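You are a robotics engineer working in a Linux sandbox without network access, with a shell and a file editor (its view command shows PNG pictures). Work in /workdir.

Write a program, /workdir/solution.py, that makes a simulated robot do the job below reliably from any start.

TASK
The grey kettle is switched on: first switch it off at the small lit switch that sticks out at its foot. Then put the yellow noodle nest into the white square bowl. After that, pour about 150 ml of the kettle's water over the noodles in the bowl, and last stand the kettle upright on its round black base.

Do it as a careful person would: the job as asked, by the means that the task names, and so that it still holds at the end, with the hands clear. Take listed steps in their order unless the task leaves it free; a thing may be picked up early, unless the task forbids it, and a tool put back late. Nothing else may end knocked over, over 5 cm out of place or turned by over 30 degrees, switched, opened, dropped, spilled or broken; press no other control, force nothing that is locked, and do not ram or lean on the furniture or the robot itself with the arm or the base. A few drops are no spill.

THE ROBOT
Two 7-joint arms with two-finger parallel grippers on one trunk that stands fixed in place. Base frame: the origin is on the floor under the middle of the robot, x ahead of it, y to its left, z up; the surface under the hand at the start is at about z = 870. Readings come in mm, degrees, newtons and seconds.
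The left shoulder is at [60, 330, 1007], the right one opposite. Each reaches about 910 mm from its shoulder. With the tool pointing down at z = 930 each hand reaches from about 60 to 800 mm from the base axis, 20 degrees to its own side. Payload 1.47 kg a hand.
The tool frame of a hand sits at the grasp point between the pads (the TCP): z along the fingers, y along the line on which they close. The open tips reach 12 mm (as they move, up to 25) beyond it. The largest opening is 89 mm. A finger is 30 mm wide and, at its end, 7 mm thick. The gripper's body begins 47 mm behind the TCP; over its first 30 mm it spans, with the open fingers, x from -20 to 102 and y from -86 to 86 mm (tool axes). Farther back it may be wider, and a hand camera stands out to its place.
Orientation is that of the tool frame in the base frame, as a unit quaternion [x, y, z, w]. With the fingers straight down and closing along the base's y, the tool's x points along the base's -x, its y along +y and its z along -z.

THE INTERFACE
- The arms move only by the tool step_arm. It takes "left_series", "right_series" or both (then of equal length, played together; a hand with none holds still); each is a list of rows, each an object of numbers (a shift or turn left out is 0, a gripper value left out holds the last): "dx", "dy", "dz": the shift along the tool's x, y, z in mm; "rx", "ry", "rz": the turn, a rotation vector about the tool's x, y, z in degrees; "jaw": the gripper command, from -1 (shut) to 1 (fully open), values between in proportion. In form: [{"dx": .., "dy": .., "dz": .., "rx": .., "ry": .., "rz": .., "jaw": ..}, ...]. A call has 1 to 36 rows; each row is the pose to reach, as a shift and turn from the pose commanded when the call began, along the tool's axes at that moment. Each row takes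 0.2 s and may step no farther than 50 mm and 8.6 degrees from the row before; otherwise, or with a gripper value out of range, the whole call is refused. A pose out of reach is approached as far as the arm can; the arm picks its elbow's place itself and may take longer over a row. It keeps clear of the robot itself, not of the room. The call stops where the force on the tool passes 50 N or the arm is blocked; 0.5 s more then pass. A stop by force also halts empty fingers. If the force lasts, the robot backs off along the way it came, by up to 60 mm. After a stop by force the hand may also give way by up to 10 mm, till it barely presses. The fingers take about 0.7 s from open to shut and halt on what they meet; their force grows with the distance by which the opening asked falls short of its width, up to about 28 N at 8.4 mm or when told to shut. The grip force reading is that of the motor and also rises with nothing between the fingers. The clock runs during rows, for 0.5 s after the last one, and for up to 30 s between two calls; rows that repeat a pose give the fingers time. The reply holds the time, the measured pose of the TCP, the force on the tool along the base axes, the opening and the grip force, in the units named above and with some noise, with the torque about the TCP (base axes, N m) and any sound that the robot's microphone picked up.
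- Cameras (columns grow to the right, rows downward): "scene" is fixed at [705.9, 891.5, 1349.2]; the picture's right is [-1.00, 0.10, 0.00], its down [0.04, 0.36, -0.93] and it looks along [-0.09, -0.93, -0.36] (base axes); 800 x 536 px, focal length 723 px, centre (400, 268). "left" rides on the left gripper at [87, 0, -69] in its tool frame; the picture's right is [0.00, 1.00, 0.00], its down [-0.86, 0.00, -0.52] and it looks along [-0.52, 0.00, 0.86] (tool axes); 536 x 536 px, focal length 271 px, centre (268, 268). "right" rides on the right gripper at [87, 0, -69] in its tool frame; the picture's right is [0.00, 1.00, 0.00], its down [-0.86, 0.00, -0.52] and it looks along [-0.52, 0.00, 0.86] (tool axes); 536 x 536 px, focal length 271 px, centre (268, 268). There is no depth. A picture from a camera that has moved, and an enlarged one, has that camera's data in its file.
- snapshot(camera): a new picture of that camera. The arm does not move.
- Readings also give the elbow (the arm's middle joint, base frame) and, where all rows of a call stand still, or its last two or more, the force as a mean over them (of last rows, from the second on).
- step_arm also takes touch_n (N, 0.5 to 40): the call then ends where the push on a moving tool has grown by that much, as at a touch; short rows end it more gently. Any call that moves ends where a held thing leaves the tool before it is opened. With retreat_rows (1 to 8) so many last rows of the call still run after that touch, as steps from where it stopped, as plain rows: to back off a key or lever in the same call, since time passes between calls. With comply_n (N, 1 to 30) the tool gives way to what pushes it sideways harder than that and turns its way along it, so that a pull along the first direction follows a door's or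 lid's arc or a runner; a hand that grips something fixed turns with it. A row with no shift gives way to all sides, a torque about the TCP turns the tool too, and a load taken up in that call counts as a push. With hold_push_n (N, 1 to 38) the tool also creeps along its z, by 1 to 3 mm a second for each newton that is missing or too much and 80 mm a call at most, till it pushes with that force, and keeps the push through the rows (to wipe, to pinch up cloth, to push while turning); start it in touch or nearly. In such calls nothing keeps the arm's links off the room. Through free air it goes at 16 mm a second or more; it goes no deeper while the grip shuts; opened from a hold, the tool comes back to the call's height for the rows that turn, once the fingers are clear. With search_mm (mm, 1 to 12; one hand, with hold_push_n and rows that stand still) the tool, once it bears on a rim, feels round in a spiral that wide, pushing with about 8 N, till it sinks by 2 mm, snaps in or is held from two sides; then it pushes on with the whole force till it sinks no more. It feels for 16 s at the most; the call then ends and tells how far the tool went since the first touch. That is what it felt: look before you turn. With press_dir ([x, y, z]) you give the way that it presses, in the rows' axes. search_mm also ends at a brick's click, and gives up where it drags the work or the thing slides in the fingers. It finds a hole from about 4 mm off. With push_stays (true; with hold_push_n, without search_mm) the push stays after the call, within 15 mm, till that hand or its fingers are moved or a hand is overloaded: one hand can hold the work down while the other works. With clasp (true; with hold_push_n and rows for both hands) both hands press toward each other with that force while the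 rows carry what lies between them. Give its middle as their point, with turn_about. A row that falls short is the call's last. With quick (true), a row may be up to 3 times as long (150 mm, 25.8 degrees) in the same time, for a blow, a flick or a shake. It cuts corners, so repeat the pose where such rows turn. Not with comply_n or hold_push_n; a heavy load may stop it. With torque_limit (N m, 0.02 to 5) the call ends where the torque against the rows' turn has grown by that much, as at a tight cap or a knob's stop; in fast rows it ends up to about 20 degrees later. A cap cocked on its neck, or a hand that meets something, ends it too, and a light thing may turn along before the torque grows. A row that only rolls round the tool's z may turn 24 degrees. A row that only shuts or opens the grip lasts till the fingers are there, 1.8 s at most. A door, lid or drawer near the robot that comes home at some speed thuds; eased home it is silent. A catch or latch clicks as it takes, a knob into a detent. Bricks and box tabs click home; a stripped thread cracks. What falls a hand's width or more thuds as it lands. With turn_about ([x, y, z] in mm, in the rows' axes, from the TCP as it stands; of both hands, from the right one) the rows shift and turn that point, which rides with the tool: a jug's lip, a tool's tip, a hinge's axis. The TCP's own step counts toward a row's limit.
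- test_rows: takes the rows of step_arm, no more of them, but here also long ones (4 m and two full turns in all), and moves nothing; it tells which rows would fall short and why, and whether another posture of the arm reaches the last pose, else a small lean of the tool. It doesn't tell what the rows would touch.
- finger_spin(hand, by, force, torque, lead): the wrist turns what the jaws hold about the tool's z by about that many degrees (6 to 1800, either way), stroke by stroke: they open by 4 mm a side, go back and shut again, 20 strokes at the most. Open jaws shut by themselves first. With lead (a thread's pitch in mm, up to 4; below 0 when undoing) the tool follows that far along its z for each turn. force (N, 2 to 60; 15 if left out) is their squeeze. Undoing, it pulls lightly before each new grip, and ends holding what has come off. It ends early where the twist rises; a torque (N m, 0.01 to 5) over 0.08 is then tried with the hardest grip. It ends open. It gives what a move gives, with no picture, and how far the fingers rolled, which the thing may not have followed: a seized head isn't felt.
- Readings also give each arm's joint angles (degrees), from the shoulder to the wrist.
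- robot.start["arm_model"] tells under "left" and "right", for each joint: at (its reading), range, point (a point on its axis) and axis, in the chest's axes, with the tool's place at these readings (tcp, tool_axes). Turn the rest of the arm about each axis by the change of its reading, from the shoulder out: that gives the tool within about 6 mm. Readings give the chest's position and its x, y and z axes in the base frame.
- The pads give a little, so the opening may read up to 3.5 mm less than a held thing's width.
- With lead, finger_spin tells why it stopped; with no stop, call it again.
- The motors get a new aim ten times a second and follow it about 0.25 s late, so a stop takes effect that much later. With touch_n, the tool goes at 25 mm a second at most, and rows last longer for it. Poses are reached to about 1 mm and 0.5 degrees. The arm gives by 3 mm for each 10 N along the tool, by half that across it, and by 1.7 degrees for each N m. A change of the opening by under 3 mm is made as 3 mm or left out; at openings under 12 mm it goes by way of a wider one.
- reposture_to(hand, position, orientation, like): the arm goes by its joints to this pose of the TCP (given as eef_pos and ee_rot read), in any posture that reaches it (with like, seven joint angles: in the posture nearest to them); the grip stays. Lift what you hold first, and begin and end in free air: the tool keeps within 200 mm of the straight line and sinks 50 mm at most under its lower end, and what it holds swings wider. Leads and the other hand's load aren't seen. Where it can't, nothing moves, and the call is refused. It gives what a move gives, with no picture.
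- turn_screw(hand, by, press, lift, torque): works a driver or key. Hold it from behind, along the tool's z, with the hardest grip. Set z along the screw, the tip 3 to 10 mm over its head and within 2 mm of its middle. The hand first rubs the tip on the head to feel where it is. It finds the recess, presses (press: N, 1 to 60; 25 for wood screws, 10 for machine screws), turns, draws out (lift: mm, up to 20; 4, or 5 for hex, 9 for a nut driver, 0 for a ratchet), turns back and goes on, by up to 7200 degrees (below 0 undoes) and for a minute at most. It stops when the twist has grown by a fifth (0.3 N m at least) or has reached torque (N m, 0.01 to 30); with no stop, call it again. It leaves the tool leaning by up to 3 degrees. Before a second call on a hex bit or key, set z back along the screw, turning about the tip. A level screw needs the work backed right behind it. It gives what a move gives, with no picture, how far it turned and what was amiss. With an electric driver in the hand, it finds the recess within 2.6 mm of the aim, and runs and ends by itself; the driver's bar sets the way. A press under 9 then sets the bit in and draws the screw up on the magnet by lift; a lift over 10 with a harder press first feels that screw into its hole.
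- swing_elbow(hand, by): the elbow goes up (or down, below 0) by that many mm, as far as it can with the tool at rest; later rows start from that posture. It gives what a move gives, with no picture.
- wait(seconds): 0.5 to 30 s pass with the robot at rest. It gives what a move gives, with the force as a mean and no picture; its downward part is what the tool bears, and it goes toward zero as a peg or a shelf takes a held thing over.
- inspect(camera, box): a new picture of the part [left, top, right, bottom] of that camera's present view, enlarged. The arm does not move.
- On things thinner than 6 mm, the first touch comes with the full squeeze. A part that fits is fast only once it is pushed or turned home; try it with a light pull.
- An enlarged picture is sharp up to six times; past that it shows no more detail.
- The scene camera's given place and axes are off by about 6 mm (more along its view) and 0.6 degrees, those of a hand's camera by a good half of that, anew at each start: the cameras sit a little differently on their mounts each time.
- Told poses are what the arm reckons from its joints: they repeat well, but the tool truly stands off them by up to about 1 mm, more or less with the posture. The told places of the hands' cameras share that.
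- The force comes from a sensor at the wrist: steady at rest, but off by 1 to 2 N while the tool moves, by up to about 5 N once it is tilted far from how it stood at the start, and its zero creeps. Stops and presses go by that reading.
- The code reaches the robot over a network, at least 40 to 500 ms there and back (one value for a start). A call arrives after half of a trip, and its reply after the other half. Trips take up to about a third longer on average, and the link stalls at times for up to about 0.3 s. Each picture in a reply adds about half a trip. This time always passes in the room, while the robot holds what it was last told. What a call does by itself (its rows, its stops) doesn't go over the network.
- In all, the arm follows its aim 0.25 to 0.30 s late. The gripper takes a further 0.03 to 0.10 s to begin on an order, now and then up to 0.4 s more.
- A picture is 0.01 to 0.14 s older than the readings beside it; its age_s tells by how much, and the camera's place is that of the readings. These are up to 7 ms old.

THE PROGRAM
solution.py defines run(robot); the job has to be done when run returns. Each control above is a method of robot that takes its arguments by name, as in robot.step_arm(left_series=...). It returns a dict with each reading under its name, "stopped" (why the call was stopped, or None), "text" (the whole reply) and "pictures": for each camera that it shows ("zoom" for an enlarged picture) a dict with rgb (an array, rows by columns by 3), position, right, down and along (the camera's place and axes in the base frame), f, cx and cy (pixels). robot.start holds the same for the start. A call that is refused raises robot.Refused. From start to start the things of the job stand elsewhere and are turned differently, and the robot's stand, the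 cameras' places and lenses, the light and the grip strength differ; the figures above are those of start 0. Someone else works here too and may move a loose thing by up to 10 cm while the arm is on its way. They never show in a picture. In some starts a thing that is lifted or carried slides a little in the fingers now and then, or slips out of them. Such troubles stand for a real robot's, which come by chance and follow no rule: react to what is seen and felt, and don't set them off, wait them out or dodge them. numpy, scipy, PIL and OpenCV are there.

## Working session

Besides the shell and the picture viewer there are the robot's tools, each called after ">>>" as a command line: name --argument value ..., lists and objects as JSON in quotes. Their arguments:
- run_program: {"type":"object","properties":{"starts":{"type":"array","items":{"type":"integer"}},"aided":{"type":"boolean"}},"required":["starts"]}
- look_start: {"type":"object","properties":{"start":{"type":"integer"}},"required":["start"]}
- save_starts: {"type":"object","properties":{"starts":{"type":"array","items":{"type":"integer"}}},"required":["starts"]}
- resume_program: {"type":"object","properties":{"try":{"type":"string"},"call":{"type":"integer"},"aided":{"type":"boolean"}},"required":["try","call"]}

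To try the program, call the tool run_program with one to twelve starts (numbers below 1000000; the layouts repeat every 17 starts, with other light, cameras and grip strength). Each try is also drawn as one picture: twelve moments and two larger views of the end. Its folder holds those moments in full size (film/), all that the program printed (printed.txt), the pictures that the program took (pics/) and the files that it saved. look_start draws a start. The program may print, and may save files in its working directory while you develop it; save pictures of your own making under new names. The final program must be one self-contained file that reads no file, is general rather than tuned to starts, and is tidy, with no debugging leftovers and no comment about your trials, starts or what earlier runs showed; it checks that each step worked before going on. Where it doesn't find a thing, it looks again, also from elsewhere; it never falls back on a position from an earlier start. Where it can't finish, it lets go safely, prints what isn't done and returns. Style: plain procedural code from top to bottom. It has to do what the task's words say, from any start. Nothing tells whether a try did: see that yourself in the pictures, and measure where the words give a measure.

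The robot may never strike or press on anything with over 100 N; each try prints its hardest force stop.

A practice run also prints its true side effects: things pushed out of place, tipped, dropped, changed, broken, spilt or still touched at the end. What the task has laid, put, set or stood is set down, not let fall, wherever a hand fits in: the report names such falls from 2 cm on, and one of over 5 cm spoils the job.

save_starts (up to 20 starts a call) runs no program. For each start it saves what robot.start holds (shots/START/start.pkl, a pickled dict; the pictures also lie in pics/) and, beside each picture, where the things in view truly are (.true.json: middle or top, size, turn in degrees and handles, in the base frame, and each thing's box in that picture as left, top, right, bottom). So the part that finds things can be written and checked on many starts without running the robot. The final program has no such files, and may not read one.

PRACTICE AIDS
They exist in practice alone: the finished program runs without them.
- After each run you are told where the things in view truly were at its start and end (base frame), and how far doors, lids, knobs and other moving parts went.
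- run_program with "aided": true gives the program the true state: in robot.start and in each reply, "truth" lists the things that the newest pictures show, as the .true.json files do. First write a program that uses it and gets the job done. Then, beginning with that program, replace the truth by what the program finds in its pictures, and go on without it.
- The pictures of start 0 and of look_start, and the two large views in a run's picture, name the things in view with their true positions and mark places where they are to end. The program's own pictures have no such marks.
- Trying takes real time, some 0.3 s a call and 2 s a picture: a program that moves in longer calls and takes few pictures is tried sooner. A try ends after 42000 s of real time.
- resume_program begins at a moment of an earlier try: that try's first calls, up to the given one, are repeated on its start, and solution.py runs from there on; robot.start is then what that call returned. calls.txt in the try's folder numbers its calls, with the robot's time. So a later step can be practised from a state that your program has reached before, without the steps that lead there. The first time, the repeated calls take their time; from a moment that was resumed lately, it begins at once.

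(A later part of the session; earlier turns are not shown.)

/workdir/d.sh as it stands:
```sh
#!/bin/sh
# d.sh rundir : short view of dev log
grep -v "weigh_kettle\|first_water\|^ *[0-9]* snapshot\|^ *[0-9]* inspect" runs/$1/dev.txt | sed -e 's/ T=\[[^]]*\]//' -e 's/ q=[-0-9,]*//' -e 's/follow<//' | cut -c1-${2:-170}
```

```bash
cd /workdir; ls runs | tail -14; ./d.sh 022_start19 200
```

```text
021_start29
021_start5
022_start17
022_start18
022_start19
022_start21
022_start22
022_start23
022_start24
022_start27
022_start31
022_start32
022_start33
022_start46
      SPOT kettle True [851.  -4.] err [-9.1 -2.8 -0.3] 1.00/0.04 1.00/0.63* 1.00/0.31 1.00/0.22
      SPOT bowl True [ 601. -128.] err [-5.5  0.1 -0.2] 1.00/0.33 1.00/0.81* 1.00/0.44 1.00/0.33
      SPOT nest True [343. 246.] err [-0.9 -5.8  0. ] 0.00/0.00 1.00/1.00* 1.00/1.00* 1.00/1.00
  1   8.6 [14] swing<travel<go_to_view r p=[ 588.6  -86.3 1129.7] F=[ 0.  -1.5  0.5] gap=88.8/0
      SPOT kettle True [858.  -1.] err [-1.9  0.5  0. ] 1.00/0.62* 1.00/0.65* 1.00/0.50 1.00/0.40
      SPOT bowl True [ 608. -126.] err [ 1.5  2.4 -0.1] 0.54/0.95*
  3  12.8 [22] swing<travel<hover r p=[ 575.  -137.9 1110.2] F=[ 0.  -0.1  0.1] gap=88.8/0
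  4  14.3 [23] move<travel r p=[ 607.3 -125.4 1034.3] F=[0.1 0.  0.2] gap=66.0/0
      SPOT bowl True [ 608. -128.] err [ 2.3  0.4 -0.1] 1.00/0.86*
  6  16.1 [25] move<enter_bowl r p=[ 608.1 -127.5  980.4] F=[ 0.4 -0.3  0.1] gap=66.0/0
      SPOT bowl True [ 608. -128.] err [1.9 0.3 0. ] 0.80/0.89*
  8  17.5 [27] move<enter_bowl r p=[ 607.6 -127.6  968.8] F=[ 0.3  0.  -0.2] gap=66.0/0
  9  20.8 [29] feel<enter_bowl r p=[ 608.4 -127.7  905.2] F=[-0.2 -0.3  0.4] gap=66.0/0
 10  23.6 [34] slide_bowl<switch_off r p=[ 576.9 -145.8  908.3] F=[-0.3 -0.8  0. ] gap=66.0/0
      ~ square bowl [ 579. -147.  904.    0.    0.] 109.0
 11  25.9 [36] move<rise_clear r p=[ 576.7 -145.1 1033.8] F=[ 0.1 -0.2  0. ] gap=66.0/0
      SPOT bowl True [ 580. -146.] err [1.4 0.5 1.9] 1.00/0.78* 0.85/0.40 1.00/0.60* 0.81/0.38
 13  28.4 [40] move<travel r p=[ 549.2 -154.3 1110.5] F=[ 0.1 -0.2  0. ] gap=66.0/0
 14  30.7 [42] swing<travel<hover r p=[ 639.7 -118.4 1110.4] F=[-0.2 -1.3  0.2] gap=66.0/0
 15  32.2 [43] move<travel r p=[ 681.  -103.3 1024. ] F=[ 0.3 -1.3  0.2] gap=42.0/0
      SPOT bowl False [ 580. -146.] err [1.4 0.5 1.9] 0.00/0.00* 0.49/0.38 0.66/0.34 0.70/0.32
      SPOT kettle True [859.  -1.] err [-0.8  0.2 -0.1] 0.76/0.68*
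 17  34.7 [47] move<flip_switch r p=[706.6 -89.7 956.4] F=[-0.4 -1.6  0.2] gap=42.0/0
      SPOT bowl False [ 580. -146.] err [1.4 0.5 1.9] 0.00/0.00* 0.30/0.38 0.00/0.00 0.85/0.18
      SPOT kettle True [860.  -1.] err [-0.4  0.4 -0.1] 0.53/0.68*
 19  39.5 [52] flip_switch<switch_off r p=[754.9 -61.4 905.1] F=[-0.1 -1.4  0.3] gap=42.0/0
 20  41.4 [55] set_gap<flip_switch r p=[755.1 -61.9 904.8] F=[ 0.4 -2.1  0.4] gap=26.0/28
 21  44.3 [60] flip_switch<switch_off r p=[755.7 -61.5 916.7] F=[ 0.2 -2.2  2.9] gap=26.0/28 heard: click
      ~ kettle switch [763.  -57.  908.    0.4   0. ] 
 22  46.0 [62] set_gap<flip_switch r p=[755.7 -61.3 914.8] F=[ 0.1 -1.1  0.3] gap=42.4/0
 23  48.8 [64] move<flip_switch r p=[ 682.1 -103.5 1024.5] F=[-0.2 -1.5 -0.2] gap=42.4/0
      SPOT bowl False [ 580. -146.] err [1.4 0.5 1.9] 0.00/0.00* 0.68/0.28 0.71/0.28 0.56/0.33
      SPOT kettle True [859.  -1.] err [-1.3  0.2 -0.3] 0.77/0.66*
 25  51.4 [68] move<travel r p=[ 641.8 -118.8 1109.1] F=[-0.5 -1.  -0.1] gap=42.4/0
 26  53.8 [70] swing<travel<hover r p=[ 553.  -155.9 1109.5] F=[ 0.5  0.  -0.2] gap=42.4/0
 27  55.3 [71] move<travel r p=[ 580.8 -144.3 1034.8] F=[ 0.2 -0.1 -0.1] gap=66.4/0
      SPOT bowl True [ 581. -147.] err [ 1.8 -0.6 -0. ] 1.00/0.94*
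 29  57.1 [73] move<enter_bowl r p=[ 580.6 -147.2  981. ] F=[-0.4 -0.2  0.1] gap=66.4/0
      SPOT bowl True [ 581. -146.] err [ 1.9 -0.5  0.3] 0.79/0.90*
 31  58.5 [76] move<enter_bowl r p=[ 580.8 -146.3  968.4] F=[ 0.2  0.  -0.2] gap=66.4/0
 32  61.9 [79] feel<enter_bowl r p=[ 581.3 -145.8  905.7] F=[-0.2  0.   0.4] gap=66.4/0
 33  64.4 [82] slide_bowl<switch_off r p=[ 608.4 -128.   908.6] F=[ 0.   0.6 -0.4] gap=66.4/0
      ~ square bowl [ 606. -128.  904.    0.    0.] 100.0
 34  66.7 [84] move<rise_clear r p=[ 607.8 -128.  1034.2] F=[ 0.1  0.1 -0.1] gap=66.4/0
      SPOT bowl True [ 608. -128.] err [ 2.1 -0.1 -0. ] 1.00/0.91*
 36  71.3 [89] swing<park<reach_nest l p=[ 400.1  370.5 1169.7] F=[ 0.5 -0.6  1.5] gap=88.8/0
 37  73.0 [91] move<travel r p=[ 575.2 -140.5 1110.3] F=[ 0.  -0.1 -0.5] gap=66.4/0
 38  74.8 [92] swing<travel<hover r p=[ 320.   202.2 1110.4] F=[0.1 0.6 0. ] gap=66.4/0
 39  76.5 [94] move<travel r p=[ 344.1  245.2 1009.1] F=[-0.3  0.1 -0.2] gap=82.4/0
      SPOT nest True [347. 256.] err [3.3 3.7 0. ] 1.00/1.00*
 41  78.6 [97] move<hover r p=[ 344.3  249.2 1009.7] F=[0.2 0.  0. ] gap=82.4/0 right hand out of reach, approached as far as the arm can: row 1 (row 1: the arm would meet the other arm; sho
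      SPOT nest True [347. 255.] err [3.2 3.5 0. ] 1.00/1.00*
 43  79.7 [99] move<reach_nest r p=[ 344.8  249.3 1008.1] F=[-0.2 -0.3 -0.3] gap=82.4/0 right hand out of reach, approached as far as the arm can: row 1 (row 1: the arm would meet the other arm; sho
      SPOT nest True [347. 255.] err [3.2 3.3 0. ] 1.00/1.00*
 45  81.1 [102] move<grip_nest r p=[ 344.8  249.4 1007. ] F=[-0.1  0.1  0. ] gap=82.4/0 right hand out of reach, approached as far as the arm can: row 2 (row 2: the arm would meet the other arm; sho
 46  83.1 [104] feel<grip_nest r p=[345.  249.9 996.5] F=[-0.2  0.1 -0.1] gap=82.4/0 right hand out of reach, approached as far as the arm can: row 3 (row 3: the arm would meet the other arm; sho
 47  84.8 [106] set_gap<nest_into_bowl r p=[345.  249.9 996.6] F=[-0.2 -0.1 -0.1] gap=88.4/0
 48  86.0 [106] move<rise_clear r p=[ 345.   249.8 1006.3] F=[ 0.  -0.1 -0.2] gap=88.4/0 right hand out of reach, approached as far as the arm can: row 2 (row 2: the arm would meet the other arm; sho
 49  87.7 [107] set_gap<nest_into_bowl r p=[ 345.   249.8 1006.3] F=[-0.1 -0.  -0.3] gap=82.4/0
      SPOT nest True [347. 256.] err [3.3 4.  0. ] 1.00/1.00*
 51  89.9 [110] move<hover r p=[ 345.   249.8 1006.3] F=[ 0.   0.  -0.3] gap=82.4/0 right hand out of reach, approached as far as the arm can: row 2 (row 2: the arm would meet the other arm; sho
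      SPOT nest True [347. 256.] err [3.3 4.  0. ] 1.00/1.00*
 53  92.0 [115] move<hover r p=[ 345.   249.8 1006.3] F=[ 0.   0.  -0.3] gap=82.4/0 right hand out of reach, approached as far as the arm can: row 2 (row 2: the arm would meet the other arm; sho
      SPOT nest True [347. 256.] err [3.2 4.  0. ] 1.00/0.99*
 55  93.2 [117] move<reach_nest r p=[ 345.   249.8 1006.3] F=[ 0.1  0.  -0.2] gap=82.4/0 right hand out of reach, approached as far as the arm can: row 1 (row 1: the arm would meet the other arm; sho
      SPOT nest True [347. 256.] err [3.2 4.1 0. ] 1.00/0.99*
 57  94.4 [118] move<grip_nest r p=[ 345.   249.8 1006.3] F=[-0.1 -0.1 -0.4] gap=82.4/0 right hand out of reach, approached as far as the arm can: row 1 (row 1: the arm would meet the other arm; sho
 58  95.3 [119] feel<grip_nest r p=[ 345.   249.8 1006.3] F=[ 0.  -0.1 -0.2] gap=82.4/0 right hand out of reach, approached as far as the arm can: row 1 (row 1: the arm would meet the other arm; sho
 59  97.0 [120] set_gap<nest_into_bowl r p=[ 345.   249.8 1006.3] F=[-0.1 -0.1 -0.3] gap=88.4/0
 60  98.0 [121] move<rise_clear r p=[ 345.5  249.5 1013.7] F=[-0.1  0.  -0.3] gap=88.4/0 right hand out of reach, approached as far as the arm can: row 1 (row 1: the arm would meet the other arm; sho
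 61  99.8 [122] set_gap<nest_into_bowl r p=[ 345.5  249.5 1013.7] F=[-0.2  0.  -0.3] gap=82.4/0
      SPOT nest True [347. 256.] err [3.2 4.  0. ] 1.00/1.00*
 63 102.0 [126] move<hover r p=[ 345.5  249.5 1013.7] F=[-0.3 -0.1 -0.2] gap=82.4/0 right hand out of reach, approached as far as the arm can: row 2 (row 2: the arm would meet the other arm; sho
      SPOT nest True [347. 256.] err [3.3 3.9 0. ] 1.00/1.00*
 65 104.3 [130] move<hover r p=[ 345.5  249.5 1013.7] F=[-0.4 -0.1 -0.1] gap=82.4/0 right hand out of reach, approached as far as the arm can: row 2 (row 2: the arm would meet the other arm; sho
      SPOT nest True [347. 256.] err [3.2 3.9 0. ] 1.00/1.00*
 67 105.5 [131] move<reach_nest r p=[ 345.5  249.5 1013.7] F=[-0.2  0.1 -0.2] gap=82.4/0 right hand out of reach, approached as far as the arm can: row 1 (row 1: the arm would meet the other arm; sho
      SPOT nest True [347. 256.] err [3.3 3.9 0. ] 1.00/0.99*
 69 106.9 [133] move<grip_nest r p=[ 345.5  249.5 1013.7] F=[-0.1  0.1 -0.2] gap=82.4/0 right hand out of reach, approached as far as the arm can: row 2 (row 2: the arm would meet the other arm; sho
 70 107.8 [134] feel<grip_nest r p=[ 345.4  249.5 1013.7] F=[-0.2  0.2 -0.2] gap=82.4/0 right hand out of reach, approached as far as the arm can: row 1 (row 1: the arm would meet the other arm; sho
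 71 109.5 [135] set_gap<nest_into_bowl r p=[ 345.5  249.5 1013.7] F=[-0.1  0.  -0.2] gap=88.4/0
 72 110.6 [136] move<rise_clear r p=[ 345.1  249.8 1033.1] F=[-0.4  0.2 -0.2] gap=88.4/0
 73 112.4 [137] set_gap<nest_into_bowl r p=[ 345.2  249.8 1033.2] F=[-0.2 -0.1 -0.2] gap=82.4/0
      SPOT nest True [347. 255.] err [3.5 3.4 0. ] 1.00/1.00*
 75 115.1 [143] move<travel r p=[ 327.9  214.6 1108.3] F=[-0.1 -0.2 -4.2] gap=82.4/0
REFUSED reposture_to it found no way there; nothing moved
 76 116.2 [144] move<park r p=[ 327.3  213.3 1109.7] F=[-0.2 -0.3 -4.8] gap=82.4/0
REFUSED reposture_to it found no way there; nothing moved
 77 119.8 [147] move<park r p=[ 365.1  -76.9 1199.3] F=[-0.1  0.1 -0.3] gap=82.4/0
 78 122.5 [149] swing<park<travel r p=[ 399.7 -370.1 1169.7] F=[-0.7 -0.1 -0.3] gap=82.4/0
 79 125.1 [152] swing<travel<hover r p=[ 325.2  210.9 1109.9] F=[-0.1 -0.7  0. ] gap=82.4/0
 80 126.8 [153] move<travel r p=[ 343.5  249.1 1022.6] F=[-0.4  0.  -0.2] gap=82.4/0 right hand out of reach, approached as far as the arm can: row 4 (row 4: the arm would meet the other arm; sho
      SPOT nest True [342. 257.] err [-1.9  4.7  0. ] 1.00/1.00*
 82 128.7 [156] move<hover r p=[ 343.9  249.  1023.4] F=[-0.4 -0.1 -0.3] gap=82.4/0 right hand out of reach, approached as far as the arm can: row 1 (row 1: the arm would meet the other arm; sho
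      SPOT nest True [341. 257.] err [-3.2  4.9  0. ] 1.00/1.00*
 84 129.9 [157] move<reach_nest r p=[ 343.9  249.  1023.4] F=[-0.3 -0.2 -0.3] gap=82.4/0 right hand out of reach, approached as far as the arm can: row 1 (row 1: the arm would meet the other arm; sho
      SPOT nest True [341. 257.] err [-3.3  4.8  0. ] 1.00/1.00*
 86 131.3 [160] move<grip_nest r p=[ 343.9  248.9 1022.3] F=[-0.3 -0.1 -0.5] gap=82.4/0 right hand out of reach, approached as far as the arm can: row 2 (row 2: the arm would meet the other arm; sho
 87 132.3 [160] feel<grip_nest r p=[ 343.9  248.9 1022.3] F=[ 0.  -0.3 -0.5] gap=82.4/0 right hand out of reach, approached as far as the arm can: row 1 (row 1: the arm would meet the other arm; sho
 88 134.0 [162] set_gap<nest_into_bowl r p=[ 344.   248.9 1022.3] F=[-0.2 -0.  -0.2] gap=88.4/0
 89 135.0 [162] move<rise_clear r p=[ 343.8  249.  1033.8] F=[ 0.1 -0.5 -0.5] gap=88.4/0
 90 137.1 [164] set_gap<nest_into_bowl r p=[ 344.   249.  1034.5] F=[-0.1 -0.1 -0.3] gap=82.4/0
      SPOT nest True [342. 257.] err [-2.4  4.6  0. ] 1.00/1.00*
 92 139.8 [168] move<travel r p=[ 327.6  215.3 1109.3] F=[-0.4 -0.1 -0.6] gap=82.4/0
 93 143.1 [170] swing<travel<hover r p=[ 320.   211.6 1109.9] F=[-0.2 -0.2 -0.5] gap=82.4/0
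 94 144.8 [171] move<travel r p=[ 338.6  251.3 1021.8] F=[-0.3  0.2 -0.5] gap=82.4/0 right hand out of reach, approached as far as the arm can: row 5 (row 5: the arm would meet the other arm; sho
      SPOT nest True [348. 254.] err [4.4 1.8 0. ] 1.00/1.00*
 96 146.7 [174] move<hover r p=[ 338.6  251.3 1022.3] F=[-0.1 -0.1 -0.1] gap=82.4/0 right hand out of reach, approached as far as the arm can: row 1 (row 1: the arm would meet the other arm; sho
      SPOT nest True [349. 254.] err [4.5 1.6 0. ] 1.00/1.00*
 98 149.2 [178] move<reach_nest r p=[340.9 251.3 999.9] F=[ 0.   0.  -0.2] gap=82.4/0 right hand out of reach, approached as far as the arm can: row 2 (row 2: the arm would meet the other arm; sho
      SPOT nest True [349. 254.] err [4.8 1.6 0. ] 1.00/1.00*
100 150.4 [180] move<grip_nest r p=[ 340.8  251.4 1000.2] F=[ 0.1  0.1 -0.4] gap=82.4/0 right hand out of reach, approached as far as the arm can: row 1 (row 1: the arm would meet the other arm; sho
101 151.3 [180] feel<grip_nest r p=[ 340.8  251.4 1000.2] F=[ 0.  -0.1 -0.2] gap=82.4/0 right hand out of reach, approached as far as the arm can: row 1 (row 1: the arm would meet the other arm; sho
102 153.0 [181] set_gap<nest_into_bowl r p=[ 340.8  251.4 1000.1] F=[-0.1  0.1 -0.3] gap=88.4/0
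103 154.1 [183] move<rise_clear r p=[ 341.2  251.1 1008.7] F=[ 0.   0.1 -0.7] gap=88.4/0 right hand out of reach, approached as far as the arm can: row 2 (row 2: the arm would meet the other arm; sho
104 155.9 [184] set_gap<nest_into_bowl r p=[ 340.9  251.3 1008.7] F=[-0.2 -0.  -0.5] gap=82.4/0
      SPOT nest True [349. 254.] err [4.5 1.5 0. ] 1.00/1.00*
106 158.8 [188] move<travel r p=[ 318.9  205.9 1110.1] F=[-0.1  0.  -0.1] gap=82.4/0
107 162.4 [190] swing<travel<hover r p=[ 326.1  208.8 1110.7] F=[-0.1 -0.1 -0.2] gap=82.4/0
108 164.1 [192] move<travel r p=[ 347.   248.5 1019.2] F=[-0.1 -0.1 -0.4] gap=82.4/0 right hand out of reach, approached as far as the arm can: row 5 (row 5: the arm would meet the other arm; sho
      SPOT nest True [339. 255.] err [-4.9  3.   0. ] 1.00/1.00*
110 166.0 [195] move<hover r p=[ 346.9  248.5 1019.7] F=[ 0.1  0.  -0.4] gap=82.4/0 right hand out of reach, approached as far as the arm can: row 1 (row 1: the arm would meet the other arm; sho
      SPOT nest True [339. 255.] err [-5.2  2.8  0. ] 1.00/1.00*
112 167.2 [197] move<reach_nest r p=[ 345.3  248.2 1018.7] F=[-0.4  0.2 -0.5] gap=82.4/0 right hand out of reach, approached as far as the arm can: row 1 (row 1: the arm would meet the other arm; sho
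      SPOT nest True [339. 254.] err [-5.3  2.4  0. ] 1.00/1.00*
114 168.6 [198] move<grip_nest r p=[ 345.5  248.1 1018.7] F=[-0.1  0.2 -0.3] gap=82.4/0 right hand out of reach, approached as far as the arm can: row 2 (row 2: the arm would meet the other arm; sho
115 170.5 [200] feel<grip_nest r p=[ 345.7  248.9 1008.9] F=[ 0.   0.2 -0.4] gap=82.4/0 right hand out of reach, approached as far as the arm can: row 3 (row 3: the arm would meet the other arm; sho
116 172.6 [201] set_gap<nest_into_bowl r p=[ 345.6  249.  1008.7] F=[-0.1  0.3 -0.4] gap=88.4/0
117 173.6 [203] move<rise_clear r p=[ 345.6  249.  1008.7] F=[ 0.   0.3 -0.5] gap=88.4/0 right hand out of reach, approached as far as the arm can: row 1 (row 1: the arm would meet the other arm; sho
118 175.3 [204] set_gap<nest_into_bowl r p=[ 345.6  249.  1008.7] F=[-0.1  0.3 -0.4] gap=82.4/0
      SPOT nest True [339. 255.] err [-5.2  2.6  0. ] 1.00/1.00*
120 177.4 [206] move<park r p=[ 322.2  203.7 1110.9] F=[ 0.   0.  -0.3] gap=82.4/0
121 180.2 [209] swing<park<run r p=[ 399.5 -370.5 1169.9] F=[-0.4 -0.7 -0.1] gap=82.4/0
```

```bash
cd /workdir; for s in 17 18 21 22 23 24 27 31 32 33 46; do echo "== $s: $(grep -m1 'heard: click' runs/022_start$s/dev.txt | cut -c1-60)"; grep -n "REFUSED\|out of reach\|stopped\|Stopped\|heard" runs/022_start$s/dev.txt | sed -e 's/ T=\[[^]]*\]//' -e 's/ q=[-0-9,]*//' -e 's/follow<//' -e 's/slip=\[[^]]*\]\[[^]]*\]//'| cut -c1-210 | head -12; done
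```

```text
== 17:  10  29.2 [42] follow<set_gap<flip_switch r p=[ 803.6 -114.5
20: 10  29.2 [42] set_gap<flip_switch r p=[ 803.6 -114.5  918. ] F=[ 0.2  0.  -0.2] gap=42.4/0 heard: click
95: 58 122.0 [152] settle<move_kettle r p=[ 903.7 -177.2 1016.2] F=[  0.3   0.  -11.8] gap=23.2/28  stops so far: 1 stopped in row 4 (right hand): the arm was blocked; the commanded pose is now the measured one
262:174 317.7 [9952] feel<set_kettle_down r p=[ 905.8 -176.9 1015.3] F=[ 2.  -0.3 -4.8] gap=23.2/28  stops so far: 1 stopped in row 13 (right hand): the force on the tool changed by as much as was asked; the co
== 18:  10  26.2 [42] follow<set_gap<flip_switch r p=[ 805.3 -113.2
20: 10  26.2 [42] set_gap<flip_switch r p=[ 805.3 -113.2  917.3] F=[-0.3  0.4 -0.3] gap=42.5/0 heard: click
88: 54  93.3 [121] settle<move_kettle r p=[ 902.9 -177.5 1018.6] F=[ -0.2  -0.1 -13.5] gap=23.2/28  stops so far: 1 stopped in row 4 (right hand): the arm was blocked; the commanded pose is now the measured one
249:158 226.8 [8852] feel<set_kettle_down r p=[ 900.4 -174.4 1018.8] F=[ 1.1 -0.4 -6. ] gap=23.2/28  stops so far: 1 stopped in row 13 (right hand): the force on the tool changed by as much as was asked; the co
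== 21:  10  27.4 [45] follow<set_gap<flip_switch r p=[752.6 -60.7 9
20: 10  27.4 [45] set_gap<flip_switch r p=[752.6 -60.7 918.6] F=[-1.1 -0.8  0.4] gap=42.3/0 heard: click
58: 34  66.9 [95] feel<enter_bowl l p=[546.9 -51.2 905.9] F=[-0.3 -0.4  0.7] gap=60.9/6 stopped in row 13 (left hand): the force on the tool changed by as much as was asked; the commanded pose now l
== 22:  27  47.1 [67] follow<set_gap<flip_switch r p=[753.9 -63.8 9
46: 27  47.1 [67] set_gap<flip_switch r p=[753.9 -63.8 917.3] F=[-0.1  0.3 -0.2] gap=42.4/0 heard: click
83: 51  83.3 [112] feel<enter_bowl l p=[565.  -51.3 910.4] F=[-0.2  0.   0.2] gap=61.1/6 stopped in row 13 (left hand): the force on the tool changed by as much as was asked; the commanded pose now l
280:181 256.6 [8976] feel<set_kettle_down r p=[ 858.7 -126.7 1016.9] F=[ 2.3  0.  -3.6] gap=23.1/28  stopped in row 14 (right hand): the force on the tool changed by as much as was asked; the commanded pose now
== 23:   9  27.1 [44] follow<flip_switch<switch_off r p=[ 756.3 -16
18:  9  27.1 [44] flip_switch<switch_off r p=[ 756.3 -162.6  917. ] F=[-0.7  1.3  3.6] gap=26.1/28 heard: click
234:148 278.1 [9588] feel<set_kettle_down r p=[ 859.6 -230.4 1013.2] F=[ 0.4 -0.3 -5.6] gap=23.1/28  stopped in row 12 (right hand): the force on the tool changed by as much as was asked; the commanded pose now
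== 24:   9  22.5 [37] follow<flip_switch<switch_off r p=[ 755.3 -11
18:  9  22.5 [37] flip_switch<switch_off r p=[ 755.3 -111.9  918.1] F=[-0.7  0.8  3.7] gap=26.0/28 heard: click
55: 34  66.8 [91] move<travel r p=[ 390.4  215.6 1064.5] F=[ 1.5 -1.3  0.2] gap=60.8/6 stops so far: 1 stopped in row 4 (right hand): the arm was blocked (hand on the other arm); the commanded pose is now the m
59: 36  74.2 [100] feel<bring_nest r p=[417.2 263.2 899.9] F=[-0.5 -0.7  0.4] gap=60.8/6 stops so far: 1 stopped in row 23 (right hand): the force on the tool changed by as much as was asked; the commanded pose
82: 52 102.7 [135] swing<travel<hover r p=[ 398.   206.9 1088.5] F=[-1.5  1.  -1.4] gap=60.8/6 stops so far: 2, the hardest at 62 N stopped (left hand): the force on the tool passed its limit at 62 N (the readi
86: 54 106.2 [140] feel<bring_nest r p=[418.7 266.2 994.2] F=[ 0.8 -2.  -0.4] gap=60.8/6 right hand out of reach, approached as far as the arm can: row 4 (row 4: the arm would meet the other arm; sho stops so f
108: 69 131.1 [170] move<travel r p=[ 415.5  279.3 1033.3] F=[-0.1 -0.6 -0.5] gap=61.2/7 right hand out of reach, approached as far as the arm can: row 1 (row 1: the arm is stretched; short by 13.0 m stops so f
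315:206 327.8 [9303] feel<set_kettle_down r p=[ 861.9 -178.4 1017.1] F=[ 1.1 -1.3 -3.9] gap=23.2/28  stops so far: 2, the hardest at 62 N stopped in row 13 (right hand): the force on the tool changed by as much
== 27:  21  47.1 [66] follow<flip_switch<switch_off r p=[755.2 -62.
34: 21  47.1 [66] flip_switch<switch_off r p=[755.2 -62.4 917.5] F=[-1.1  0.1  3.4] gap=25.9/28 heard: click
58: 38  77.5 [104] feel<enter_bowl r p=[583.4 -39.  908.7] F=[0.5 0.3 0.1] gap=65.5/0 stopped in row 13 (right hand): the force on the tool changed by as much as was asked; the commanded pose now 
81: 55 107.5 [138] move<travel r p=[ 340.4   53.5 1110.3] F=[0.  0.1 0.1] gap=58.4/0 heard: thud stopped in row 4 (right hand): the held thing left the tool; the commanded pose is now the measured one
102: 69 127.3 [160] move<travel r p=[ 335.3   43.  1109.5] F=[-0.1  0.5 -0.5] gap=58.4/0 heard: thud stopped in row 4 (right hand): the held thing left the tool; the commanded pose is now the measured one
== 31:   9  23.1 [39] follow<flip_switch<switch_off r p=[754.1 -64.
18:  9  23.1 [39] flip_switch<switch_off r p=[754.1 -64.2 917.6] F=[-0.4  2.9  3. ] gap=25.9/28 heard: click
57: 34  65.4 [97] feel<enter_bowl l p=[760.8 242.4 962.9] F=[-0.2 -0.1  0.1] gap=61.7/6 stopped in row 4 (left hand): the force on the tool changed by as much as was asked; the commanded pose now li
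73: 42  73.7 [110] feel<enter_bowl l p=[758.5 242.3 963. ] F=[-0.2  0.   0.3] gap=61.7/6 stopped in row 3 (left hand): the force on the tool changed by as much as was asked; the commanded pose now li
91: 50  82.5 [125] feel<enter_bowl l p=[756.  242.  964.1] F=[-0.2 -0.2 -0.6] gap=61.7/6 stopped in row 3 (left hand): the force on the tool changed by as much as was asked; the commanded pose now li
106: 58  90.9 [140] feel<enter_bowl l p=[756.4 243.3 963.5] F=[-0.4 -0.1 -0.4] gap=61.7/6 stopped in row 3 (left hand): the force on the tool changed by as much as was asked; the commanded pose now li
120: 65  98.5 [153] feel<enter_bowl l p=[755.2 242.2 963.2] F=[-0.6 -0.1 -0.9] gap=61.7/6 stopped in row 4 (left hand): the force on the tool changed by as much as was asked; the commanded pose now li
169: 92 142.8 [214] feel<enter_bowl l p=[754.6 242.8 962.2] F=[ 0.  -0.1 -0.3] gap=61.7/6 stopped in row 4 (left hand): the force on the tool changed by as much as was asked; the commanded pose now li
185:100 151.5 [228] feel<enter_bowl l p=[753.  242.8 962. ] F=[-0.1 -0.1 -0.1] gap=61.7/6 stopped in row 4 (left hand): the force on the tool changed by as much as was asked; the commanded pose now li
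203:108 160.3 [244] feel<enter_bowl l p=[750.  242.6 962. ] F=[ 0.1 -0.1  0.2] gap=61.7/6 stopped in row 4 (left hand): the force on the tool changed by as much as was asked; the commanded pose now li
221:116 168.7 [259] feel<enter_bowl l p=[746.5 242.7 963.8] F=[-0.1  0.  -0.9] gap=61.7/6 stopped in row 3 (left hand): the force on the tool changed by as much as was asked; the commanded pose now li
235:123 176.1 [273] feel<enter_bowl l p=[747.  242.  962.7] F=[ 0.   0.  -0.9] gap=61.7/5 stopped in row 3 (left hand): the force on the tool changed by as much as was asked; the commanded pose now li
282:150 220.8 [334] feel<enter_bowl l p=[746.6 242.4 962.3] F=[-0.2 -0.1  0.1] gap=61.7/6 stopped in row 4 (left hand): the force on the tool changed by as much as was asked; the commanded pose now li
== 32:  14  36.4 [57] follow<flip_switch<switch_off r p=[755.3 -12.
25: 14  36.4 [57] flip_switch<switch_off r p=[755.3 -12.3 916.2] F=[-2.1  0.4  3.7] gap=26.1/28 heard: click
257:162 256.8 [9266] feel<set_kettle_down r p=[ 858.8  -76.9 1014.5] F=[ 0.7 -0.7 -3.1] gap=23.0/28  stopped in row 14 (right hand): the force on the tool changed by as much as was asked; the commanded pose now
== 33:  14  33.8 [55] follow<flip_switch<switch_off r p=[ 753.8 -11
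25: 14  33.8 [55] flip_switch<switch_off r p=[ 753.8 -112.1  916.8] F=[-1.8  0.2  4.8] gap=26.0/28 heard: click
291:190 265.8 [8580] feel<set_kettle_down r p=[ 861.  -174.  1019.9] F=[ 0.7 -0.1 -7. ] gap=22.9/28  stopped in row 13 (right hand): the force on the tool changed by as much as was asked; the commanded pose now
== 46:  22  43.4 [64] follow<set_gap<flip_switch r p=[ 755.1 -111.9
36: 22  43.4 [64] set_gap<flip_switch r p=[ 755.1 -111.9  915.2] F=[ 0.1 -0.5  0.5] gap=41.6/0 heard: click
88: 56  97.2 [129] feel<enter_bowl r p=[ 621.5 -156.3  910.9] F=[ 0.  -0.4  0.8] gap=60.8/5 stopped in row 13 (right hand): the force on the tool changed by as much as was asked; the commanded pose now 
283:188 264.8 [8558] feel<set_kettle_down r p=[ 852.  -173.4 1026.4] F=[ 0.9 -0.8 -4.5] gap=23.2/28  stopped in row 14 (right hand): the force on the tool changed by as much as was asked; the commanded pose now
```

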